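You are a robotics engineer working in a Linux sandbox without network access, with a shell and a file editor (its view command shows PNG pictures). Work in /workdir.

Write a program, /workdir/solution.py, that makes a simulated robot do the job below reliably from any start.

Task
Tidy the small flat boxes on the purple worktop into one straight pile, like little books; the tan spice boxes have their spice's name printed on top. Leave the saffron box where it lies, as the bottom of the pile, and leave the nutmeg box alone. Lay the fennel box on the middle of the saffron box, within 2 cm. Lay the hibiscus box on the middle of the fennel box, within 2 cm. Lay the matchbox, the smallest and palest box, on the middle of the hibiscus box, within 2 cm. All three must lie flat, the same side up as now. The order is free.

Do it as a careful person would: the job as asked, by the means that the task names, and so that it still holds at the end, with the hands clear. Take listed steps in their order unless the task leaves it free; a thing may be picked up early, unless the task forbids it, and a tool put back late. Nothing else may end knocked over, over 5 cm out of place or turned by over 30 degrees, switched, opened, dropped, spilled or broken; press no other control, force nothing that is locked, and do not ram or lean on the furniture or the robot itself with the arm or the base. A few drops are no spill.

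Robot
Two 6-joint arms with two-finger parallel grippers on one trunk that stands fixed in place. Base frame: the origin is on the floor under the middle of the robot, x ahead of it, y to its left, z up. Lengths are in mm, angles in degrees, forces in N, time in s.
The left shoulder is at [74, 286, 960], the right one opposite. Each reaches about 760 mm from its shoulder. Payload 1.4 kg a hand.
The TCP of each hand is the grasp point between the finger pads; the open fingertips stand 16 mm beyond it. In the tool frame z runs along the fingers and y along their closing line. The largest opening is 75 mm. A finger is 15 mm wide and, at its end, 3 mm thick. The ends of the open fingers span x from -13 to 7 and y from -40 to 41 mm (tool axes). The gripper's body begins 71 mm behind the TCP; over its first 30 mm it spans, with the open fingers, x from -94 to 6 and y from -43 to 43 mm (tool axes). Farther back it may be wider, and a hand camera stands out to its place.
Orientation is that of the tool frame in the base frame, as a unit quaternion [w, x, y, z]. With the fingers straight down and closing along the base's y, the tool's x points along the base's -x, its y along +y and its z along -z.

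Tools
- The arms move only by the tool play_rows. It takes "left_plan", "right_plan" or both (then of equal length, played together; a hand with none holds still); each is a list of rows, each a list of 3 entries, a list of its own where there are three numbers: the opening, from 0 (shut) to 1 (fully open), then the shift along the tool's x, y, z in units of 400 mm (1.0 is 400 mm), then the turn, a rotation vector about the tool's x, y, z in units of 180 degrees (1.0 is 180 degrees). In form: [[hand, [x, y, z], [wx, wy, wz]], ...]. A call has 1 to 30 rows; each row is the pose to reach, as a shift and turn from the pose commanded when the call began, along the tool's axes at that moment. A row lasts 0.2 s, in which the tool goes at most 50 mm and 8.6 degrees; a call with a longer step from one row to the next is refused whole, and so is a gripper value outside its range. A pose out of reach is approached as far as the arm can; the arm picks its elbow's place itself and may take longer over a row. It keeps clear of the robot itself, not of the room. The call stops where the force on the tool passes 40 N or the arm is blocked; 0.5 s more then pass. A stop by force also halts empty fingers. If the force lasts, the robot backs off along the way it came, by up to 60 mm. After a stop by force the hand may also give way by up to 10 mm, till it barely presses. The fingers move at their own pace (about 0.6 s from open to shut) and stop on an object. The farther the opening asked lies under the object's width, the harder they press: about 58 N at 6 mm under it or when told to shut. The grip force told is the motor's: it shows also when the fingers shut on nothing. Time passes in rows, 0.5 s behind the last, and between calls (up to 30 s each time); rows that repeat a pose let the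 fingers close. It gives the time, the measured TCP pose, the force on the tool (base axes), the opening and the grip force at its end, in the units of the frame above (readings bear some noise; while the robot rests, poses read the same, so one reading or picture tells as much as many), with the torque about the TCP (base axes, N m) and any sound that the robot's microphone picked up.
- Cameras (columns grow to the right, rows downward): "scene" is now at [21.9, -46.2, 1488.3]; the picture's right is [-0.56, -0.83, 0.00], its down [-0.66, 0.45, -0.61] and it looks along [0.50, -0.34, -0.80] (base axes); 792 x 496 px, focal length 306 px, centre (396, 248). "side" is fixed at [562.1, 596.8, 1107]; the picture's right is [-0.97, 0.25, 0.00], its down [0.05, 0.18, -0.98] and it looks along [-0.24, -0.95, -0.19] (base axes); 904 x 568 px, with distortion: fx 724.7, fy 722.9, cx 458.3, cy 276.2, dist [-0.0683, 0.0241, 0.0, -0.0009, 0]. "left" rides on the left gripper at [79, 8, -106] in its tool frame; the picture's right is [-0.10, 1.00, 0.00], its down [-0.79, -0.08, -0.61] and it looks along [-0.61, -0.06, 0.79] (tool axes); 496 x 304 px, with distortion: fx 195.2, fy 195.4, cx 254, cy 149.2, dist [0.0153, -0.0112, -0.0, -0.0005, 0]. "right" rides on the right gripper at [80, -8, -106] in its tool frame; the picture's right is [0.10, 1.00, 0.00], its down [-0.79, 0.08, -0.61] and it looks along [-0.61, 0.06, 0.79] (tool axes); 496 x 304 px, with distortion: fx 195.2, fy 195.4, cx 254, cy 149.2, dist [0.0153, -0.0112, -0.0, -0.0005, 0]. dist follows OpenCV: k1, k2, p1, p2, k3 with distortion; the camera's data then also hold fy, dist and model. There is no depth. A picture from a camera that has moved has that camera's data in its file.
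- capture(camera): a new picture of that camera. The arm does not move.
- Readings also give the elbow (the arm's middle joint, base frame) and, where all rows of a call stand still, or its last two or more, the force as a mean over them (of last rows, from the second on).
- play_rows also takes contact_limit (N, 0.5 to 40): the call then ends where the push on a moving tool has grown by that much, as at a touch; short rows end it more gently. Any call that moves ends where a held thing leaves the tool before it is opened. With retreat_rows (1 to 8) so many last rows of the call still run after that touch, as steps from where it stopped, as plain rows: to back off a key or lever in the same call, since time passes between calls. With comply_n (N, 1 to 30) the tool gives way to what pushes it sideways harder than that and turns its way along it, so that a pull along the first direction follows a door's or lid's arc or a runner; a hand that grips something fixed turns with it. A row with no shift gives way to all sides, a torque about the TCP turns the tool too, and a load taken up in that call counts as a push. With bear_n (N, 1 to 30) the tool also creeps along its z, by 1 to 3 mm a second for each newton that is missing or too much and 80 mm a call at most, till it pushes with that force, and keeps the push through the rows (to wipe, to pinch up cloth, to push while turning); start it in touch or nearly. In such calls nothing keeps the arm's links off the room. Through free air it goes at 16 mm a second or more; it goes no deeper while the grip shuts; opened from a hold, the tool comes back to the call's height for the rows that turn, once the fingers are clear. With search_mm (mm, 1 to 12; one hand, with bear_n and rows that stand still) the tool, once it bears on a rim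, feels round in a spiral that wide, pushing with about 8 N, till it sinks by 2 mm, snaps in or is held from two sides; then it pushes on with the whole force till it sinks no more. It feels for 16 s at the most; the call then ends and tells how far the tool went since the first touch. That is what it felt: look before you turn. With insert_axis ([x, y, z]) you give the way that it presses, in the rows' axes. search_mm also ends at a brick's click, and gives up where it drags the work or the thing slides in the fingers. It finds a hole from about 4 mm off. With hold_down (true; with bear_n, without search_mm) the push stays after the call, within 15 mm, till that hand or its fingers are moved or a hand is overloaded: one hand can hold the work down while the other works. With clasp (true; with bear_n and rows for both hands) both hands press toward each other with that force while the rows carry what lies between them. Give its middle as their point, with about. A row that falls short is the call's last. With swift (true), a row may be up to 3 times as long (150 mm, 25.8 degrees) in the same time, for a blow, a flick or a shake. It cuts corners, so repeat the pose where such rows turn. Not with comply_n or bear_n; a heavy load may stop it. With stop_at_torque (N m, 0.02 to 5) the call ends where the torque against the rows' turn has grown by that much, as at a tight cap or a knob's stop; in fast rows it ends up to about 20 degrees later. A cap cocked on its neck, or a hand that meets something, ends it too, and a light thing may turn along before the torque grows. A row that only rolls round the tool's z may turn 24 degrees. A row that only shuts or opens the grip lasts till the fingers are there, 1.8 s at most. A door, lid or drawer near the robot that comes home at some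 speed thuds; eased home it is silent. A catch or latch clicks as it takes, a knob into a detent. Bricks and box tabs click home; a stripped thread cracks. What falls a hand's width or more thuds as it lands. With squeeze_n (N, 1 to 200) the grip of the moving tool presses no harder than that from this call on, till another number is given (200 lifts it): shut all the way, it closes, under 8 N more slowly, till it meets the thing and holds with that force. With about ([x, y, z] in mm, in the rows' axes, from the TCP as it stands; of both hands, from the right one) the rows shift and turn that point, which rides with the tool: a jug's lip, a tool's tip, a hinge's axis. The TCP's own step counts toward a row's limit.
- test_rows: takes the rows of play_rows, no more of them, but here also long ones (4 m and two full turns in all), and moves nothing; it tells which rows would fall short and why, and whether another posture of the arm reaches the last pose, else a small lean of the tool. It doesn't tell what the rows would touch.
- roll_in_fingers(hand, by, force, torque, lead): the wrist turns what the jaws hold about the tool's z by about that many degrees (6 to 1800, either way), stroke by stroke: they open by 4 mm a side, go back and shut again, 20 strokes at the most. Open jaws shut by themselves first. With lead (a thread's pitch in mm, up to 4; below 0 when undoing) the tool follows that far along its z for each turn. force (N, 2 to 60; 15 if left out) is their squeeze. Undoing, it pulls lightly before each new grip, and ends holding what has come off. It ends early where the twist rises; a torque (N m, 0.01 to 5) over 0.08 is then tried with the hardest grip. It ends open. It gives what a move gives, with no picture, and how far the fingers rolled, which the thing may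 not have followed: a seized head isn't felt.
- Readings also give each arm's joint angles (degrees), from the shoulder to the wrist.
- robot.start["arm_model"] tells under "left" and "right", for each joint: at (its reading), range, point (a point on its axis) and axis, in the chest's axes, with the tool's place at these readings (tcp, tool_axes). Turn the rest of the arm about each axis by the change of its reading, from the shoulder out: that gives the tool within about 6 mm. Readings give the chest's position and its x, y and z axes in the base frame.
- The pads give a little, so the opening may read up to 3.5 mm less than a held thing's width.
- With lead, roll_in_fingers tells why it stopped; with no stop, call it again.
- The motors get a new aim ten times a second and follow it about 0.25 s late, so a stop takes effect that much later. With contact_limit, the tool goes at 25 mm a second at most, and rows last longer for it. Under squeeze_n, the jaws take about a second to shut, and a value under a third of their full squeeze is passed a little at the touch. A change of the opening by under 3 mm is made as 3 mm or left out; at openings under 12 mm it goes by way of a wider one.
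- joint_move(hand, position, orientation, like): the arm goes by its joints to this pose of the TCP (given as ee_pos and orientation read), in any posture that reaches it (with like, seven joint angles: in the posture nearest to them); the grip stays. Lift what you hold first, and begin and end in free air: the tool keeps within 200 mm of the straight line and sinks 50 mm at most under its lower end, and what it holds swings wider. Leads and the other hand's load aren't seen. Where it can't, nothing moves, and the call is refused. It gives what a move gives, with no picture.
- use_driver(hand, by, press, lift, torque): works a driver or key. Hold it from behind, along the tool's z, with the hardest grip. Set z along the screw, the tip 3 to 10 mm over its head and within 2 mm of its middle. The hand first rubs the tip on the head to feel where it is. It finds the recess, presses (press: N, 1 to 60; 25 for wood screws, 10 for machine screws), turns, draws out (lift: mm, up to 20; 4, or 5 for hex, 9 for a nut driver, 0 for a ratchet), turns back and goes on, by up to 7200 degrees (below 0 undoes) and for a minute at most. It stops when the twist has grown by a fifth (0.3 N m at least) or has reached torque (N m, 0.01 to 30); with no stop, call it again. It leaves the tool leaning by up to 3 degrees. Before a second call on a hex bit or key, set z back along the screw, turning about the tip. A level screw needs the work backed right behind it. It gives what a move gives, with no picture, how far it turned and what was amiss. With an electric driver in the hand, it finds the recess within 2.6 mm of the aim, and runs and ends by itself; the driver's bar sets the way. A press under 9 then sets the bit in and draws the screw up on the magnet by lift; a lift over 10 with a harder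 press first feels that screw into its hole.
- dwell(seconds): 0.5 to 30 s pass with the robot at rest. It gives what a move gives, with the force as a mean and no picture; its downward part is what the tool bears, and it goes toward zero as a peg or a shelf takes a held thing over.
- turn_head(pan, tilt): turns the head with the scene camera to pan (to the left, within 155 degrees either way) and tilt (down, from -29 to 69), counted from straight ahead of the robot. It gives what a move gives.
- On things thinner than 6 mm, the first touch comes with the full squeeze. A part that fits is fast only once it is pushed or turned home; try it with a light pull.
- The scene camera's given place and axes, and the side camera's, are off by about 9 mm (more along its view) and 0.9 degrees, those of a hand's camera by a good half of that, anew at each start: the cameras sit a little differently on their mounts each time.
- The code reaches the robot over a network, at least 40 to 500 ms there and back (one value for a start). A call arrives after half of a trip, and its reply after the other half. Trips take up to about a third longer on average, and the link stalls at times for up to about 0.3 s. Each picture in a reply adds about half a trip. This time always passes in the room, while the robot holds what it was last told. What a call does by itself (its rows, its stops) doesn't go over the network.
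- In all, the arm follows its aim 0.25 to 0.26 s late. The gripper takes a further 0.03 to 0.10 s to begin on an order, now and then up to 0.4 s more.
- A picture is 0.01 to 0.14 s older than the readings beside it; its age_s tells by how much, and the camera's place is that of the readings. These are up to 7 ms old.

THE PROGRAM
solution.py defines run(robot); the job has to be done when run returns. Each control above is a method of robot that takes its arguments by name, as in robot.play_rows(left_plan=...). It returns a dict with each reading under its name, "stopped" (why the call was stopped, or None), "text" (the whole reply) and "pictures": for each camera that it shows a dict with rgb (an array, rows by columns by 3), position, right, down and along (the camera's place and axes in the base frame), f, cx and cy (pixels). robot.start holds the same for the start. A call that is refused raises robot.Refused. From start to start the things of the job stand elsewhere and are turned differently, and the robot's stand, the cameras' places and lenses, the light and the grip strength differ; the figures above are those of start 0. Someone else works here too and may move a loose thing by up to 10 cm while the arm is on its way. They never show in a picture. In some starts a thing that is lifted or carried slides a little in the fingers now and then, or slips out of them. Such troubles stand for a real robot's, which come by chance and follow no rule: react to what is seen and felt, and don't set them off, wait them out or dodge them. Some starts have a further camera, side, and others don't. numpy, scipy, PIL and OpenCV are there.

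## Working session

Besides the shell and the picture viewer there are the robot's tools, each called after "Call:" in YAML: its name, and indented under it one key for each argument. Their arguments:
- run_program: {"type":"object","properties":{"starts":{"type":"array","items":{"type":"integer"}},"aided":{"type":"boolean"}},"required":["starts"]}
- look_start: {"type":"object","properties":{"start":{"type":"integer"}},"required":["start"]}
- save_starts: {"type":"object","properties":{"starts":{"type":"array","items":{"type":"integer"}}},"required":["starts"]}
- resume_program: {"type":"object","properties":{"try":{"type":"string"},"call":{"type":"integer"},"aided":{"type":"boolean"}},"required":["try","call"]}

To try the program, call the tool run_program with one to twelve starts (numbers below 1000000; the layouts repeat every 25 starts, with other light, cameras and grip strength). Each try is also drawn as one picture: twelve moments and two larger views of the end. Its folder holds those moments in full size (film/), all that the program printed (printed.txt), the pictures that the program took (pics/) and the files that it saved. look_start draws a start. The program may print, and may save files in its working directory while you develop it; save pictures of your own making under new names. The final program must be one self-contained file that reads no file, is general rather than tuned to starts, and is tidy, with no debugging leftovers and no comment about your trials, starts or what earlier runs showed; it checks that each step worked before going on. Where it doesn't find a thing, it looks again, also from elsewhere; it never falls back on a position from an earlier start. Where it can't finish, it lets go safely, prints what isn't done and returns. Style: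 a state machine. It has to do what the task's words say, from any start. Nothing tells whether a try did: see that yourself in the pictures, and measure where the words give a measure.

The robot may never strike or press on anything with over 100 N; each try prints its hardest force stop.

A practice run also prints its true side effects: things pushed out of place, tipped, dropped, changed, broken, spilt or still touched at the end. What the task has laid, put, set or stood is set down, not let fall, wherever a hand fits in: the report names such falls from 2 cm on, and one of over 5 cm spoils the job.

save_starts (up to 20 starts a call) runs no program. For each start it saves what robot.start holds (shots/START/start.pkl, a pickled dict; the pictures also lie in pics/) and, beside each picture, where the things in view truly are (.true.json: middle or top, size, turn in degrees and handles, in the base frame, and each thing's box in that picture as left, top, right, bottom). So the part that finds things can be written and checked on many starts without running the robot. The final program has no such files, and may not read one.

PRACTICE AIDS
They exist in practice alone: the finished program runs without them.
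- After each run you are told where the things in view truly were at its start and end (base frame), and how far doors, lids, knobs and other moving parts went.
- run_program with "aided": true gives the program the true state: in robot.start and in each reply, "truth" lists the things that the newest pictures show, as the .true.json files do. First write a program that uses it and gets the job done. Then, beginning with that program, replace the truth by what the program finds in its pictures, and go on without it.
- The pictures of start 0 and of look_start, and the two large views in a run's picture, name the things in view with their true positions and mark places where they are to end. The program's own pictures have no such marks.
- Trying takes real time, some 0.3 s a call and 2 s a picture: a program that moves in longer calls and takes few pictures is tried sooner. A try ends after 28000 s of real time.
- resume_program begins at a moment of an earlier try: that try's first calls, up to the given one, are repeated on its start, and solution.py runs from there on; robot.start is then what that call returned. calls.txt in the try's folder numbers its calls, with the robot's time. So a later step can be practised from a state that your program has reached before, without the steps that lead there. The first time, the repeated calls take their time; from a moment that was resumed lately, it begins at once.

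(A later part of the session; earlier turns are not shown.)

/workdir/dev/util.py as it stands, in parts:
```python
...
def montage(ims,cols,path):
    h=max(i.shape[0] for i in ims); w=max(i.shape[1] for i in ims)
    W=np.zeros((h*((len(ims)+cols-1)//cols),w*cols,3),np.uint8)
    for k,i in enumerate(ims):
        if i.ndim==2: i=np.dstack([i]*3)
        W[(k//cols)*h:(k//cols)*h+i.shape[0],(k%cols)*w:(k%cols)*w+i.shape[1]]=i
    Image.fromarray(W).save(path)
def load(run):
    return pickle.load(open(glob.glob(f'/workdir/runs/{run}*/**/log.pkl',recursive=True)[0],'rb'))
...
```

```bash
cd /workdir; cat dev/parts/b_vision.py; cat dev/util.py; cat dev/ikonly.py
```

```text
# ------------------------------------------------------------------------------------------ vision

def camera_pose(picture):
    return np.array(picture["position"], float), np.column_stack(
        [picture["right"], picture["down"], picture["along"]])


def sample(image, pixels):
    pixels = np.asarray(pixels, np.float32)
    values = cv2.remap(image, pixels.reshape(-1, pixels.shape[-2], 2), None, cv2.INTER_LINEAR,
                       borderMode=cv2.BORDER_REPLICATE)
    return values.reshape(pixels.shape[:-1])


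def blurred(image, sigma):
    return cv2.GaussianBlur(image, (0, 0), sigma) if sigma else image


class View:
    """A picture with the pose of its camera, and a mask of what is known to stand in the way."""

    def __init__(self, picture, position, axes):
        self.position, self.axes = position, axes
        self.focal = np.array([picture["f"], picture.get("fy", picture["f"])])
        self.middle = np.array([picture["cx"], picture["cy"]])
        self.distortion = picture.get("dist", np.zeros(5))
        self.red, self.green, self.blue = cv2.split(picture["rgb"].astype(np.float32))
        self.tan = blurred(self.green - self.blue, 0.6)      # positive on a box, negative on purple
        self.pale = np.minimum(self.green, self.blue)        # highest on the matchbox
        self.clear = np.zeros_like(self.green)
        self.clear[2:-2, 2:-2] = 1

    def project(self, points):
        own = (points - self.position) @ self.axes
        x, y = (own[..., i] / np.maximum(own[..., 2], 1.0) for i in (0, 1))
        k1, k2, p1, p2, k3 = self.distortion
        r2 = np.minimum(x * x + y * y, 3.0)
        radial = 1 + r2 * (k1 + r2 * (k2 + r2 * k3))
        return self.middle + self.focal * np.stack(
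            [x * (radial + 2 * p1 * y) + p2 * (r2 + 2 * x * x),
             y * (radial + 2 * p2 * x) + p1 * (r2 + 2 * y * y)], axis=-1)

    def silhouette(self, points):
        """A mask of the points' convex hull."""
        mask = np.zeros(self.green.shape, np.uint8)
        pixels = np.clip(self.project(points), -2000, 2000)
        cv2.fillConvexPoly(mask, cv2.convexHull(np.round(pixels * 8).astype(np.int32)), 1, shift=3)
        return mask

    def hide(self, points):
        self.clear[cv2.dilate(self.silhouette(points), np.ones((5, 5))) > 0] = 0

    def sees(self, pixels):
        return sample(self.clear, pixels) > 0.99


def find_edges(image, pixels, normals, reach):
    """Along each normal, the place where the image falls most steeply, and by how much."""
    steps = np.arange(-reach - 1, reach + 1.01, 0.5)
    lines = pixels[:, None] + steps[:, None] * normals[:, None]
    across = normals[:, None, ::-1] * [1, -1]
    profile = sum(sample(image, lines + k * across) for k in (-0.7, 0, 0.7)) / 3
    fall = profile[:, :-4] - profile[:, 4:]
    best = fall[:, 1:-1].argmax(axis=1) + 1
    before, peak, after = (fall[np.arange(len(best)), best + k] for k in (-1, 0, 1))
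    finer = np.clip(0.5 * (before - after) / np.minimum(before - 2 * peak + after, -1e-6), -1, 1)
    return pixels + (steps[best + 2] + 0.5 * finer)[:, None] * normals, peak


def pose_slopes(view, points, pivot):
    """How the points' pixels move as they turn about the pivot and shift: (points, 2, 6)."""
    moves = [np.cross(np.radians(e), points - pivot) for e in np.eye(3)] + list(np.eye(3))
    return np.stack([(view.project(points + 0.01 * m) - view.project(points)) / 0.01 for m in moves], -1)


def calibrate_mount(picture, background, mount):
    """The hand camera's pose in tool axes, fitted to the outline of the open fingers.

    background is low on the fingers and high elsewhere. Gives None if the outline does not fit.
    """
    counts = (10, 10, 3, 4, 14)
    sides = np.diff(FINGER_OUTLINE, axis=0)
    points = np.vstack([start + np.outer((np.arange(n) + 0.5) / n, side)
                        for start, side, n in zip(FINGER_OUTLINE, sides, counts)])
    points = mirrored(points + [0, FULL_OPENING / 2, 0])
    tangents = np.repeat(sides / np.linalg.norm(sides, axis=1)[:, None], counts, axis=0)
    tangents = np.vstack([tangents, tangents * [-1, 1, -1]])
    image = -blurred(np.minimum(background, 45), 0.5)
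    view, prior = View(picture, *mount), np.diag([0.4] * 3 + [0.004] * 3)
    error = np.zeros(6)
    for reach in (18, 14, 10, 7, 4, 3, 2.5, 2.5):
        pixels = view.project(points)
        normals = (view.project(points + tangents) - pixels)[:, ::-1] * [-1, 1]
        normals /= np.linalg.norm(normals, axis=1)[:, None]
        edges, strength = find_edges(image, pixels, normals, reach)
        for _ in range(3):
            miss = np.sum((view.project(points) - edges) * normals, axis=1)
            slopes = -np.einsum("nk,nkj->nj", normals, pose_slopes(view, points, view.position))
            weights = (strength > 8) / (1 + (miss / (reach / 4)) ** 2)
            error -= np.linalg.solve(slopes.T * weights @ slopes + prior,
                                     slopes.T @ (weights * miss) + prior @ error)
            view.position, view.axes = mount[0] + error[3:], rotation(error[:3]) @ mount[1]
    return (view.position, view.axes) if np.mean((np.abs(miss) < 1) & (strength > 8)) > 0.6 else None


def rim_points(view, box, count=80):
    """Points round a spice box's silhouette or round the matchbox's top, in the box's own axes."""
    corners = np.array(list(itertools.product((-1, 1), repeat=3)))
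    if box.name == "matchbox":
        points = corners[1::2] * box.half
    else:
        balls = corners * (box.half - SPICE_ROUNDING)
        rays = balls - box.axes.T @ (view.position - box.centre)
        first = np.cross(rays, [0.3, 0.9, 0.1])
        first, second = (v / np.linalg.norm(v, axis=1)[:, None] for v in (first, np.cross(rays, first)))
        points = np.vstack([balls + SPICE_ROUNDING * (np.cos(a) * first + np.sin(a) * second)
                            for a in np.radians(np.arange(0, 360, 15))])
    own = (box.points(points) - view.position) @ view.axes
    flat = own[:, :2] / np.maximum(own[:, 2:], 1.0)
    hull = cv2.convexHull((flat * 200).astype(np.float32), returnPoints=False).ravel()
    hull = np.append(hull, hull[0])
    way = np.append(0, np.cumsum(np.linalg.norm(np.diff(flat[hull], axis=0), axis=1)))
    stops = np.linspace(0, way[-1], count, endpoint=False)
    return np.column_stack([np.interp(stops, way, points[hull, k]) for k in range(3)])


def word_ink(name, x, y, blur):
    """The ink of a box's word at places on its top, blurred by (along, across) mm."""
    word = cv2.GaussianBlur(np.pad(WORDS[name], 40), (0, 0), sigmaX=blur[0] * WORD_SCALE,
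                            sigmaY=blur[1] * WORD_SCALE)
    middle = (np.array(word.shape[::-1]) - 1) / 2
    return sample(word, middle + WORD_SCALE * np.stack([x, -y], axis=-1))


def label_points(box, pitch):
    """A grid over the word and the blank margin round it, in the box's own axes."""
    length, width = (23.5, 10) if box.name == "matchbox" else (33, 17)
    x, y = grid(np.linspace(-length, length, int(2 * length / pitch)),
                np.linspace(-width, width, int(2 * width / pitch)))
    return np.column_stack([x, y, np.full_like(x, box.half[2])])


def fit_box(view, box, tilt_doubt, height_doubt, blurs=(2.0, 1.2, 0.6, 0.0)):
    """Refine a box's pose on its word and its rim; the doubts say how far it may tip and rise."""
    normal, anchor = box.axes[:, 2], box.centre
    prior = np.zeros((6, 6))
    prior[:3, :3] = (np.eye(3) - np.outer(normal, normal)) / tilt_doubt ** 2
    prior[3:, 3:] = np.outer(normal, normal) / height_doubt ** 2
    for blur in blurs:
        ends = view.project(box.points(np.eye(3)[:2] + UP * box.half[2]))
        scale = np.linalg.norm(ends - view.project(box.points(UP * box.half[2])), axis=1) + 1e-3
        label = label_points(box, float(np.clip(0.8 / scale.max(), 1.0, 2.0)))
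        ink = word_ink(box.name, label[:, 0], label[:, 1], np.minimum(np.hypot(0.7, blur) / scale, 8))
        shading = np.column_stack([np.ones(len(label)), label[:, :2] / 30, ink])
        image = blurred(view.green, blur)
        gradients = [cv2.Sobel(image, -1, *order, ksize=3) / 8 for order in ((1, 0), (0, 1))]

        rim = rim_points(view, box)
        pixels = view.project(box.points(rim))
        normals = (np.roll(pixels, -1, axis=0) - np.roll(pixels, 1, axis=0))[:, ::-1] * [1, -1]
        normals /= np.linalg.norm(normals, axis=1)[:, None] + 1e-9
        normals *= np.sign(np.sum(normals * (pixels - pixels.mean(axis=0))))
        edges, strength = find_edges(view.pale if box.name == "matchbox" else view.tan,
                                     pixels, normals, 1.5 + 1.5 * blur)
        found = (strength > 15) & view.sees(edges) & view.sees(edges + 2 * normals)

        trust = np.ones(len(label))
        for _ in range(3):
            points = box.points(label)
            pixels = view.project(points)
            seen = view.sees(pixels)
            if seen.mean() < 0.3:
                return replace(box, score=0.0)
            light = sample(image, pixels)
            weights = trust * seen
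            solver = np.linalg.pinv(shading.T * weights @ shading) @ (shading.T * weights)
            levels = solver @ light
            contrast = max(-levels[3], 20.0)
            miss = (light - shading @ levels) / contrast
            trust = 1 / (1 + (miss / 0.25) ** 2)
            slopes = np.einsum("kn,nkj->nj", [sample(g, pixels) for g in gradients],
                               pose_slopes(view, points, box.centre)) / contrast
            slopes -= shading @ (solver @ slopes)
            weights = trust * seen * 3000 * min(scale.prod(), 1.0) / len(label)
            hessian, pull = slopes.T * weights @ slopes, slopes.T @ (weights * miss)

            points = box.points(rim)
            miss = np.sum((view.project(points) - edges) * normals, axis=1)
            slopes = np.einsum("nk,nkj->nj", normals, pose_slopes(view, points, box.centre))
            weights = found / (1 + (miss / (0.4 + 0.5 * blur)) ** 2)
            hessian, pull = hessian + slopes.T * weights @ slopes, pull + slopes.T @ (weights * miss)

            strayed = np.append(np.degrees(np.cross(normal, box.axes[:, 2])), box.centre - anchor)
            step = -np.linalg.solve(hessian + prior + 0.01 * np.eye(6), pull + prior @ strayed)
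            step /= max(1.0, np.abs(step).max() / 5)
            box = replace(box, centre=box.centre + step[3:], axes=rotation(step[:3]) @ box.axes)
    plain = shading[seen, :3]
    light, ink = (v[seen] - plain @ np.linalg.lstsq(plain, v[seen], rcond=None)[0] for v in (light, ink))
    return replace(box, score=float(-light @ ink / (np.linalg.norm(light) * np.linalg.norm(ink) + 1e-9)))


def search_boxes(view, names, near, radius, turns=range(0, 180, 5)):
    """Rough poses for the named boxes in the plane of near's top: the best for either way round."""
    pitch = 2.0
    steps = np.arange(-int((radius + 62) / pitch), int((radius + 62) / pitch) + 1) * pitch
    x, y = np.meshgrid(steps, steps)
    pixels = view.project(near.points(np.dstack([x, y, np.full_like(x, near.half[2])])))
    seen, light = view.sees(pixels), sample(view.green, pixels)
    tan = np.clip(sample(view.tan, pixels) / 20, 0, 1)
    paper = cv2.morphologyEx(light, cv2.MORPH_CLOSE, np.ones((5, 5)))
    ink = blurred((1 - light / (paper + 1)) * seen * cv2.morphologyEx(tan, cv2.MORPH_CLOSE, np.ones((5, 5))), 0.5)
    pale = cv2.morphologyEx(sample(view.pale, pixels), cv2.MORPH_CLOSE, np.ones((3, 3))) / 255
    faces = {False: np.where(seen, tan, 0.5), True: np.where(seen, pale, 0.4)}
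    speckle = np.random.default_rng(0).normal(0, 0.02, x.shape)       # keeps blank areas from matching
    ink, faces = (ink + speckle).astype(np.float32), {k: (f + speckle).astype(np.float32) for k, f in faces.items()}

    def window(length, width):
        return np.meshgrid(*(np.arange(-int(v / pitch), int(v / pitch) + 1) * pitch for v in (length, width)))

    def match(image, pattern):
        scores = cv2.matchTemplate(image, pattern.astype(np.float32), cv2.TM_CCOEFF_NORMED)
        return np.pad(scores, [(n // 2, n // 2) for n in pattern.shape], constant_values=-1)

    shapes, words = {}, {}
    for name in names:
        small, half = name == "matchbox", replace(near, name=name).half
        u, v = window(half[0] + 8, half[1] + 8)
        shapes[small] = blurred(((np.abs(u) < half[0]) & (np.abs(v) < half[1])) * 1.0, 1.0)
        words[name] = word_ink(name, *window(half[0] - 5, 14 if small else 18), (1.5, 1.5))
    best, outside = {}, np.hypot(x, y) > radius
    for angle in turns:
        spin = turn("z", angle)
        source = (np.dstack([x, y]) @ spin[:2, :2].T - steps[0]) / pitch
        shape_scores = {small: match(sample(faces[small], source), shapes[small]) for small in shapes}
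        turned_ink = sample(ink, source)
        for name, flip in itertools.product(names, (1, -1)):
            scores = shape_scores[name == "matchbox"] + match(turned_ink, words[name][::flip, ::flip]) - 9 * outside
            k = np.unravel_index(scores.argmax(), scores.shape)
            box = Box(name, near.centre, near.axes @ spin @ np.diag([flip, flip, 1]), float(scores[k]))
            if (name, flip) not in best or box.score > best[name, flip].score:
                best[name, flip] = box.moved(near.axes @ spin @ [x[k], y[k], near.half[2] - box.half[2]])
    return sorted(best.values(), key=lambda b: -b.score)


import numpy as np, cv2, pickle, glob
from PIL import Image
def montage(ims,cols,path):
    h=max(i.shape[0] for i in ims); w=max(i.shape[1] for i in ims)
    W=np.zeros((h*((len(ims)+cols-1)//cols),w*cols,3),np.uint8)
    for k,i in enumerate(ims):
        if i.ndim==2: i=np.dstack([i]*3)
        W[(k//cols)*h:(k//cols)*h+i.shape[0],(k%cols)*w:(k%cols)*w+i.shape[1]]=i
    Image.fromarray(W).save(path)
def load(run):
    return pickle.load(open(glob.glob(f'/workdir/runs/{run}*/**/log.pkl',recursive=True)[0],'rb'))
def proj(p,X):
    X=np.asarray(X,float)-p['position']; c=np.stack([X@p['right'],X@p['down'],X@p['along']],-1)
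    x,y=c[...,0]/c[...,2],c[...,1]/c[...,2]
    if 'dist' in p:
        k1,k2,p1,p2,k3=p['dist']; r2=x*x+y*y; g=1+r2*(k1+r2*(k2+r2*k3))
        x,y=x*g+2*p1*x*y+p2*(r2+2*x*x),y*g+p1*(r2+2*y*y)+2*p2*x*y
    return np.stack([p['f']*x+p['cx'],p.get('fy',p['f'])*y+p['cy']],-1)
def corners(t,z):
    a=np.radians(t['yaw']); u=np.array([np.cos(a),np.sin(a),0]); v=np.array([-np.sin(a),np.cos(a),0])
    c=np.array([*t['centre'][:2],z])
    return np.array([c+u*i*t['size'][0]/2+v*j*t['size'][1]/2 for i,j in((1,1),(1,-1),(-1,-1),(-1,1))])
import numpy as np, math
from scipy.spatial.transform import Rotation as Rot
def tool(yaw, lean=0.0, roll=0.0):
    """yaw: direction of tool -x (deg); lean: fingers tip towards -x"""
    return Rot.from_euler('z',yaw,degrees=True).as_matrix()@Rot.from_euler('y',-lean,degrees=True).as_matrix()@Rot.from_euler('x',roll,degrees=True).as_matrix()@np.diag([-1.,1,-1])
L1,L2,OFF=264.0,math.hypot(245,60),math.degrees(math.atan2(60,245))
def ik(side,p,R):
    sg=1 if side=='left' else -1
    W=p+R@np.array([-44.0,0,-166.3])
    d=W[:2]-[60,300*sg]; az=math.atan2(d[1],d[0]); r=math.hypot(*d)-20; h=W[2]-960
    c,s=math.cos(az),math.sin(az)
    M=np.array([[c,s,0],[-s,c,0],[0,0,1]])@R
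    z=M[:,2]
    pitch=math.atan2(z[0],-z[2]); side_=math.asin(z[1])
    r4=r-74*math.sin(pitch); h4=h+74*math.cos(pitch)
    D=math.hypot(r4,h4)
    slack=L1+L2-D
    if slack<=0: return None,slack
    el=math.atan2(h4,r4)
    a1=math.acos((L1*L1+D*D-L2*L2)/(2*L1*D)); a2=math.acos((L2*L2+D*D-L1*L1)/(2*L2*D))
    q2=90-math.degrees(el+a1); fe=math.degrees(el-a2)
    q3=90+OFF-fe-q2
    q4=180-math.degrees(pitch)-q2-q3
    x0=np.array([-math.cos(pitch),0,-math.sin(pitch)]); y0=np.cross(z,x0)
    q6=math.degrees(math.atan2(M[:,0]@y0,M[:,0]@x0))
    return np.array([-sg*math.degrees(az),q2,q3,q4,90+sg*math.degrees(side_),-sg*q6]),slack
```

```bash
cd /workdir; cat dev/sw.py; cat dev/exp_common.py; cat dev/collect.py; cat dev/fit0.py; cat solution.py | head -60; python3 -c "
import pickle
s=pickle.load(open('shots/0/start.pkl','rb'))
print(s.keys()); print({k:(v if k!='rgb' else v.shape) for k,v in s['pictures']['right'].items()}); print(s['pictures'].keys()); print(s['arm_model']['right'])
"; ls shots/0 shots/0/pics; cat shots/0/pics/*scene*.true.json | head -80
```

```text
def T(yaw,lean,roll=0): return Rot.from_euler('ZXY',[yaw,roll,-lean],degrees=True).as_matrix()@np.diag([-1.,1,-1])
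def ok(side,p,R):
    q,sl=ik(side,np.array(p,float),R)
    return q is not None and sl>6 and abs(q[3])<85 and abs(q[5])<105 and abs(q[4]-90)<60
def polar(side,p,R):
    b=np.array([60,300 if side=='left' else -300]); d=p[:2]-b; az=np.degrees(np.arctan2(d[1],d[0]))
    e=Rot.from_matrix(R@np.diag([-1.,1,-1])).as_euler('ZXY',degrees=True)
    return np.array([np.hypot(*d),az,p[2],(e[0]-az+180)%360-180,-e[2],e[1]]),b
def sweep(x,side,p,R,tag):
    p0,R0=pose(x.r,side); a,b=polar(side,p0,R0); c,_=polar(side,np.array(p,float),R)
    n=int(max(2,np.linalg.norm(p-p0)/30,(abs(c[3]+c[1]-a[3]-a[1])+abs(c[4]-a[4])+abs(c[5]-a[5]))/7.5)+1)
    if n>30:
        s=(a+c)/2; sweep(x,side,np.r_[b+s[0]*np.array([np.cos(np.radians(s[1])),np.sin(np.radians(s[1]))]),s[2]+30],T(s[3]+s[1],s[4],s[5]),tag); return sweep(x,side,p,R,tag)
    rows=[]
    for i in range(1,n+1):
        s=a+(c-a)*i/n; q=np.r_[b+s[0]*np.array([np.cos(np.radians(s[1])),np.sin(np.radians(s[1]))]),s[2]+12*np.sin(np.pi*i/n)]
        rows.append([1.0,list(R0.T@(q-p0)/400),list(Rot.from_matrix(R0.T@T(s[3]+s[1],s[4],s[5])).as_rotvec()/np.pi)])
    r=x.call('play_rows',tag,**{side+'_plan':rows})
    if r['stopped']: print('STOP',r['stopped'])
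import pickle, time
np.set_printoptions(precision=1,suppress=True,linewidth=200)
LOG=[]
def pose(r,side):
    w,x,y,z=r[side+'_orientation']
    return np.array(r[side+'_ee_pos'],float),Rot.from_quat([x,y,z,w]).as_matrix()
class X:
    def __init__(s,robot):
        s.robot=robot; s.r=robot.start; s.grip={'left':1.0,'right':1.0}
    def call(s,name,tag='',**k):
        r=getattr(s.robot,name)(**k)
        s.r={**s.r,**r}
        LOG.append((name,tag,s.r))
        return r
    def move(s,side,p,R,step=35,grip=None,hold=0,tag='',**k):
        p0,R0=pose(s.r,side); p=np.array(p,float)
        d=R0.T@(p-p0); w=Rot.from_matrix(R0.T@R).as_rotvec(degrees=True)
        n=int(max(1,np.ceil(np.linalg.norm(d)/step),np.ceil(np.linalg.norm(w)/8)))
        if grip is not None: s.grip[side]=grip
        rows=[[s.grip[side],list(d*i/n/400),list(w*i/n/180)] for i in range(1,n+1)]
        rows+= [rows[-1]]*hold
        r=s.call('play_rows',tag,**{side+'_plan':rows},**k)
        p1,R1=pose(r,side)
        print(f"{tag} t={r['clock']} n={n} tgt",p,'err',p1-p,'rot',Rot.from_matrix(R1@R.T).as_rotvec(degrees=True),'F',r[side+'_contact_force'],'w',r[side+'_grip_width'],r['stopped'],list(r['pictures']))
        return r
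    def save(s):
        pickle.dump((s.robot.start,LOG),open('log.pkl','wb'))
def T(yaw,lean,roll=0): return Rot.from_euler('ZXY',[yaw,roll,-lean],degrees=True).as_matrix()@np.diag([-1.,1,-1])
def ok(side,p,R):
    q,sl=ik(side,np.array(p,float),R)
    return q is not None and sl>6 and abs(q[3])<85 and abs(q[5])<105 and abs(q[4]-90)<60
def polar(side,p,R):
    b=np.array([60,300 if side=='left' else -300]); d=p[:2]-b; az=np.degrees(np.arctan2(d[1],d[0]))
    e=Rot.from_matrix(R@np.diag([-1.,1,-1])).as_euler('ZXY',degrees=True)
    return np.array([np.hypot(*d),az,p[2],(e[0]-az+180)%360-180,-e[2],e[1]]),b
def sweep(x,side,p,R,tag):
    p0,R0=pose(x.r,side); a,b=polar(side,p0,R0); c,_=polar(side,np.array(p,float),R)
    n=int(max(2,np.linalg.norm(p-p0)/30,(abs(c[3]+c[1]-a[3]-a[1])+abs(c[4]-a[4])+abs(c[5]-a[5]))/7.5)+1)
    if n>30:
        s=(a+c)/2; sweep(x,side,np.r_[b+s[0]*np.array([np.cos(np.radians(s[1])),np.sin(np.radians(s[1]))]),s[2]+30],T(s[3]+s[1],s[4],s[5]),tag); return sweep(x,side,p,R,tag)
    rows=[]
    for i in range(1,n+1):
        s=a+(c-a)*i/n; q=np.r_[b+s[0]*np.array([np.cos(np.radians(s[1])),np.sin(np.radians(s[1]))]),s[2]+12*np.sin(np.pi*i/n)]
        rows.append([1.0,list(R0.T@(q-p0)/400),list(Rot.from_matrix(R0.T@T(s[3]+s[1],s[4],s[5])).as_rotvec()/np.pi)])
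    r=x.call('play_rows',tag,**{side+'_plan':rows})
    if r['stopped']: print('STOP',r['stopped'])
def run(robot):
    x=X(robot); rng=np.random.default_rng(int(abs(robot.start['left_ee_pos'][1])*10))
    park={'left':([250,430,1000],T(30,0)),'right':([250,-430,1000],T(-30,0))}
    for s in park:
        x.call('capture',camera=s); sweep(x,s,np.array(park[s][0],float),park[s][1],'park')
    x.call('turn_head',pan=0,tilt=52); r=x.call('capture',camera='scene')
    things=[t for t in r['truth'] if 'size' in t]
    jobs={'left':[],'right':[]}
    for t in things:
        c=np.array([*t['centre'][:2],841.]); cand=[]
        for k in range(4000):
            side=('left','right')[k%2]; R=T(rng.uniform(-130,130),rng.uniform(-25,25),rng.uniform(-10,10))
            p=c+[rng.uniform(-90,50),rng.uniform(-70,70),rng.uniform(45,70)]
            if not ok(side,p,R): continue
            v=R.T@(c-p)-[79,0,-106]; z=v@[-.61,0,.79]; u=v[1]/z*195; w=v@[-.79,0,-.61]/z*195
            if abs(u)>60 or not -90<w<-35: continue
            d=np.linalg.norm(v); cz=-(R@v)[2]/d
            cand.append((d/cz*rng.uniform(.8,1.2),side,p,R))
        cand.sort(key=lambda a:a[0])
        for _,side,p,R in cand[:5]: jobs[side].append((p,R,t['name']))
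    for side in jobs:
        for p,R,n in jobs[side]:
            sweep(x,side,p,R,n); x.call('capture',n,camera=side)
        sweep(x,side,np.array(park[side][0],float),park[side][1],'park')
    print({s:len(j) for s,j in jobs.items()})
    x.save()
from util import *
from scipy.spatial.transform import Rotation as Rot
from scipy.ndimage import map_coordinates
def samp(img,uv): return map_coordinates(img,[uv[...,1],uv[...,0]],order=1,mode='nearest')
def outline(p,c,R,half,r,rv=None):
    """model points (box frame) on the silhouette"""
    eye=R.T@(p['position']-c)
    if r==0: pts=np.array([[i*half[0],j*half[1],half[2]] for i,j in((1,1),(1,-1),(-1,-1),(-1,1))])
    else:
        pts=[]
        a=np.linspace(0,2*np.pi,24,endpoint=False)
        for s in np.array(np.meshgrid([-1,1],[-1,1],[-1,1])).reshape(3,-1).T:
            m=s*(np.array(half)-r); d=m-eye; D=np.linalg.norm(d); d/=D
            u=np.cross(d,[0.3,0.9,0.1]); u/=np.linalg.norm(u); v=np.cross(d,u)
            pts.append(m-d*r*r/D+r*(np.outer(np.cos(a),u)+np.outer(np.sin(a),v)))
        pts=np.vstack(pts)
    X=pts@R.T+c-p['position']; z=X@p['along']
    if z.min()<20: return None
    n=np.c_[X@p['right']/z,X@p['down']/z]*p['f']
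    h=cv2.convexHull(n.astype(np.float32),returnPoints=False).ravel(); h=np.r_[h,h[0]]
    s=np.r_[0,np.cumsum(np.linalg.norm(np.diff(n[h],axis=0),axis=1))]
    t=np.linspace(0,s[-1],100,endpoint=False)
    return np.stack([np.interp(t,s,pts[h,k]) for k in range(3)],1)
def edges(p,img,uv,reach):
    tg=np.roll(uv,-1,0)-np.roll(uv,1,0); tg/=np.linalg.norm(tg,axis=1)[:,None]+1e-9
    n=np.c_[tg[:,1],-tg[:,0]]; n*=np.sign(np.sum(n*(uv-uv.mean(0))))
    s=np.arange(-reach,reach+.01,.5)
    Q=uv[:,None]+s[None,:,None]*n[:,None]
    prof=(samp(img,Q)+samp(img,Q+tg[:,None])+samp(img,Q-tg[:,None]))/3
    g=prof[:,:-4]-prof[:,4:]; k=g[:,1:-1].argmax(1)+1; i=np.arange(len(k))
    a,b,c=g[i,k-1],g[i,k],g[i,k+1]
    off=s[k+2]+.5*np.clip(.5*(a-c)/np.minimum(a-2*b+c,-1e-6),-1,1)
    H,W=img.shape
    ok=(uv[:,0]>3)&(uv[:,0]<W-4)&(uv[:,1]>3)&(uv[:,1]<H-4)&(b>15)
    return uv+off[:,None]*n,n,ok
def fitcam(p,things,r=5,dims=(0,0,0),dbg=None):
    """true camera pose from boxes at their true places"""
    rgb=p['rgb'].astype(np.float32); Y=cv2.GaussianBlur(rgb[...,1]-rgb[...,2],(0,0),.6); G=rgb[...,1]
    grey=(np.abs(rgb[...,0]-rgb[...,1])<14)&(rgb.max(2)<125)
    grey=cv2.dilate(cv2.morphologyEx(grey.astype(np.uint8),cv2.MORPH_OPEN,np.ones((3,3))),np.ones((5,5))).astype(np.float32)
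    x=np.zeros(6)
    def cam(x):
        r_=Rot.from_rotvec(x[:3],degrees=True).as_matrix()
        return {**p,'position':p['position']+x[3:],**{k:r_@p[k] for k in('right','down','along')}}
    for reach in (16,12,8,6,4,3,3,3):
        q=cam(x); PP=[];E=[];N=[]
        for t in things:
            if 'size' not in t: continue
            R=Rot.from_euler('z',t['yaw'],degrees=True).as_matrix(); c=np.array(t['centre']); m=t['name']=='matchbox'
            o=outline(q,c,R,np.array(t['size'])/2+(0 if m else np.array(dims)),0 if m else r)
            if o is None: continue
            X=o@R.T+c; uv=proj(q,X)
            d=(X-q['position']); cs=(d@q['along'])/np.linalg.norm(d,axis=1)
            if cs.min()<0.4: continue
            e,n,ok=edges(q,G if m else Y,uv,reach); ok&=samp(grey,e)<.1
            PP.append(X[ok]);E.append(e[ok]);N.append(n[ok])
        PP,E,N=map(np.vstack,(PP,E,N))
        for it in range(4):
            f=lambda x:np.sum((proj(cam(x),PP)-E)*N,1)
            r0=f(x); J=np.stack([(f(x+d*.01)-r0)/.01 for d in np.eye(6)],1)
            w=1/(1+(r0/(reach/5))**2); W=np.diag([1/9]*3+[1/100]*3)
            x=x-np.linalg.solve(J.T@(J*w[:,None])+W,J.T@(w*r0)+W@x)
    if dbg is not None:
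        im=cv2.resize(p['rgb'],None,fx=2,fy=2,interpolation=cv2.INTER_CUBIC)
        for e in proj(cam(x),PP): cv2.circle(im,tuple((e*2+.5).round().astype(int).tolist()),1,(0,255,0),-1)
        dbg.append(im)
    return cam(x),x,np.mean(np.minimum(np.abs(r0),1.5)),len(r0)
if __name__=='__main__':
    np.set_printoptions(precision=2,suppress=True,linewidth=200)
    st,L=load('003')
    C=[r for n,tag,r in L if n=='capture' and 'right' in r['pictures']]
    things=st['truth']
    for r_ in (3,4,5,6,7):
        print(r_,np.array([fitcam(r['pictures']['right'],things,r_)[2] for r in C]))
    dbg=[]
    for r in C:
        p=r['pictures']['right']; q,x,e,n=fitcam(p,things,5,dbg=dbg)
        tcp=np.array(r['right_ee_pos']); rr=Rot.from_rotvec(x[:3],degrees=True)
        w,a,b,c=r['right_orientation']; R=Rot.from_quat([a,b,c,w]).as_matrix()
        dt=rr.apply(tcp-p['position'])+q['position']-tcp
        print(tcp,'rot',x[:3],'toolrot',R.T@x[:3],'dTCP',dt,'tool',R.T@dt,round(e,2),n)
    montage([d[:400,200:] for d in dbg[1:11:2]+dbg[4:5]],2,'/tmp/a.png')
import numpy as np, math
from scipy.spatial.transform import Rotation as Rot
def tool(yaw, lean=0.0, roll=0.0):
    """yaw: direction of tool -x (deg); lean: fingers tip towards -x"""
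    return Rot.from_euler('z',yaw,degrees=True).as_matrix()@Rot.from_euler('y',-lean,degrees=True).as_matrix()@Rot.from_euler('x',roll,degrees=True).as_matrix()@np.diag([-1.,1,-1])
L1,L2,OFF=264.0,math.hypot(245,60),math.degrees(math.atan2(60,245))
def ik(side,p,R):
    sg=1 if side=='left' else -1
    W=p+R@np.array([-44.0,0,-166.3])
    d=W[:2]-[60,300*sg]; az=math.atan2(d[1],d[0]); r=math.hypot(*d)-20; h=W[2]-960
    c,s=math.cos(az),math.sin(az)
    M=np.array([[c,s,0],[-s,c,0],[0,0,1]])@R
    z=M[:,2]
    pitch=math.atan2(z[0],-z[2]); side_=math.asin(z[1])
    r4=r-74*math.sin(pitch); h4=h+74*math.cos(pitch)
    D=math.hypot(r4,h4)
    slack=L1+L2-D
    if slack<=0: return None,slack
    el=math.atan2(h4,r4)
    a1=math.acos((L1*L1+D*D-L2*L2)/(2*L1*D)); a2=math.acos((L2*L2+D*D-L1*L1)/(2*L2*D))
    q2=90-math.degrees(el+a1); fe=math.degrees(el-a2)
    q3=90+OFF-fe-q2
    q4=180-math.degrees(pitch)-q2-q3
    x0=np.array([-math.cos(pitch),0,-math.sin(pitch)]); y0=np.cross(z,x0)
    q6=math.degrees(math.atan2(M[:,0]@y0,M[:,0]@x0))
    return np.array([-sg*math.degrees(az),q2,q3,q4,90+sg*math.degrees(side_),-sg*q6]),slack
import pickle, time
np.set_printoptions(precision=1,suppress=True,linewidth=200)
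LOG=[]
def pose(r,side):
    w,x,y,z=r[side+'_orientation']
    return np.array(r[side+'_ee_pos'],float),Rot.from_quat([x,y,z,w]).as_matrix()
class X:
    def __init__(s,robot):
        s.robot=robot; s.r=robot.start; s.grip={'left':1.0,'right':1.0}
    def call(s,name,tag='',**k):
        r=getattr(s.robot,name)(**k)
        s.r={**s.r,**r}
        LOG.append((name,tag,s.r))
        return r
    def move(s,side,p,R,step=35,grip=None,hold=0,tag='',**k):
        p0,R0=pose(s.r,side); p=np.array(p,float)
        d=R0.T@(p-p0); w=Rot.from_matrix(R0.T@R).as_rotvec(degrees=True)
        n=int(max(1,np.ceil(np.linalg.norm(d)/step),np.ceil(np.linalg.norm(w)/8)))
        if grip is not None: s.grip[side]=grip
        rows=[[s.grip[side],list(d*i/n/400),list(w*i/n/180)] for i in range(1,n+1)]
        rows+= [rows[-1]]*hold
        r=s.call('play_rows',tag,**{side+'_plan':rows},**k)
        p1,R1=pose(r,side)
        print(f"{tag} t={r['clock']} n={n} tgt",p,'err',p1-p,'rot',Rot.from_matrix(R1@R.T).as_rotvec(degrees=True),'F',r[side+'_contact_force'],'w',r[side+'_grip_width'],r['stopped'],list(r['pictures']))
        return r
    def save(s):
        pickle.dump((s.robot.start,LOG),open('log.pkl','wb'))
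def T(yaw,lean,roll=0): return Rot.from_euler('ZXY',[yaw,roll,-lean],degrees=True).as_matrix()@np.diag([-1.,1,-1])
def ok(side,p,R):
    q,sl=ik(side,np.array(p,float),R)
    return q is not None and sl>6 and abs(q[3])<85 and abs(q[5])<105 and abs(q[4]-90)<60
def polar(side,p,R):
    b=np.array([60,300 if side=='left' else -300]); d=p[:2]-b; az=np.degrees(np.arctan2(d[1],d[0]))
    e=Rot.from_matrix(R@np.diag([-1.,1,-1])).as_euler('ZXY',degrees=True)
dict_keys(['stopped', 'text', 'clock', 'left_ee_pos', 'left_orientation', 'left_contact_force', 'left_wrist_torque', 'left_grip_width', 'left_gripper_force', 'left_joint angles', 'left_elbow', 'right_ee_pos', 'right_orientation', 'right_contact_force', 'right_wrist_torque', 'right_grip_width', 'right_gripper_force', 'right_joint angles', 'right_elbow', 'chest position', 'chest axes', 'head pan, tilt', 'pictures', 'arm_model'])
{'position': array([ 223.2, -259.8, 1103.2]), 'right': array([-0.0961,  0.9953,  0.0093]), 'down': array([0.7862, 0.0702, 0.614 ]), 'along': array([ 0.6104,  0.0663, -0.7892]), 'f': 195.2, 'cx': 254.0, 'cy': 149.2, 'fy': 195.4, 'dist': array([ 0.0153, -0.0112, -0.    , -0.0005,  0.    ]), 'model': 'radial', 'age_s': 0.036, 'rgb': (304, 496, 3)}
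dict_keys(['scene', 'right', 'left', 'side'])
{'at': [9.33, 4.13, 0.0, 96.34, 79.3, 89.52, 9.4], 'range': [[-148.0, 173.0], [-88.0, 118.0], [0.0, 0.0], [2.0, 175.0], [-88.0, 88.0], [2.0, 178.0], [-118.0, 118.0]], 'point': [[60.0, -300.0, -40.9], [79.7, -296.7, 0.0], [79.7, -296.7, 0.0], [98.5, -293.7, 263.3], [347.0, -252.8, 277.8], [386.3, -246.4, 203.9], [347.4, -252.5, 168.5]], 'axis': [[0.0, 0.0, 1.0], [-0.1621, 0.9868, 0.0], [0.0, 0.0, 0.0], [-0.1621, 0.9868, 0.0], [-0.1621, 0.9868, 0.0], [-0.9868, -0.1621, -0.004], [0.0026, 0.0089, -1.0]], 'slides': [False, False, False, False, False, False, False], 'tcp': [303.7, -251.3, 37.4], 'tool_axes': [[-1.0, 0.0012, -0.0026], [0.0012, 1.0, 0.0089], [0.0026, 0.0089, -1.0]]}
shots/0:
pics
start.pkl

shots/0/pics:
000_left.json
000_left.png
000_left.true.json
000_right.json
000_right.png
000_right.true.json
000_scene.json
000_scene.png
000_scene.true.json
000_side.json
000_side.png
000_side.true.json
{"time_s": 0.0, "things": [{"name": "fennel box", "centre": [606.0, -332.0, 833.0], "size": [80.0, 60.0, 16.0], "yaw": -90.0, "tilt": 0, "foot_top_z": [825.0, 841.0], "box": [348, 198, 369, 214]}, {"name": "saffron box", "centre": [576.0, -67.0, 833.0], "size": [80.0, 60.0, 16.0], "yaw": -2.0, "tilt": 0, "foot_top_z": [825.0, 841.0], "box": [269, 242, 300, 273]}, {"name": "hibiscus box", "centre": [463.0, -3.0, 833.0], "size": [80.0, 60.0, 16.0], "yaw": -90.0, "tilt": 0, "foot_top_z": [825.0, 841.0], "box": [263, 284, 297, 317]}, {"name": "matchbox", "centre": [448.0, -164.0, 832.0], "size": [53.0, 36.0, 14.0], "yaw": -15.0, "tilt": 0, "foot_top_z": [825.0, 839.0], "box": [330, 262, 349, 285]}, {"name": "nutmeg box", "centre": [690.0, -92.0, 833.0], "size": [80.0, 60.0, 16.0], "yaw": -90.0, "tilt": 0, "foot_top_z": [825.0, 841.0],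 "box": [260, 214, 294, 239]}]}
```

View /workdir/start0/pics/000_scene.png

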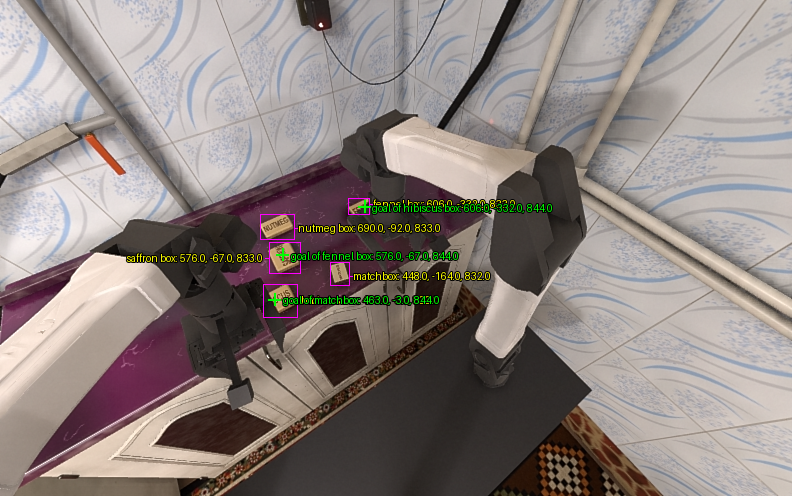

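```bash
cd /workdir/dev; python3 -c "
from util import *
ims=[]
for s in (25,26,31,35):
    st,L=load(f'006_start{s}')
    r=[r for n,t,r in L if t=='survey' and n=='capture'][0]
    ims.append(r['pictures']['scene']['rgb'])
    print([(n,t) for n,t,r in L], r['pictures']['scene']['f'], r['pictures']['scene']['position'])
montage(ims,2,'/tmp/a.png')
st,L=load('004_start3')
ims=[r['pictures'][list(r['pictures'])[0]]['rgb'] for n,t,r in L if n=='capture' and t in ('fennel box','matchbox','saffron box')]
montage(ims[::2][:6],3,'/tmp/b.png')
"
```

```text
[('play_rows', 'park'), ('play_rows', 'park'), ('turn_head', ''), ('capture', 'survey')] 355.2 [  36.9   -0.  1489.3]
[('play_rows', 'park'), ('play_rows', 'park'), ('turn_head', ''), ('capture', 'survey')] 367.7 [  36.9   -0.  1489.3]
[('play_rows', 'park'), ('play_rows', 'park'), ('turn_head', ''), ('capture', 'survey')] 298.3 [  37.     0.  1489.5]
[('play_rows', 'park'), ('play_rows', 'park'), ('turn_head', ''), ('capture', 'survey')] 356.3 [3.7000e+01 1.0000e-01 1.4895e+03]
```

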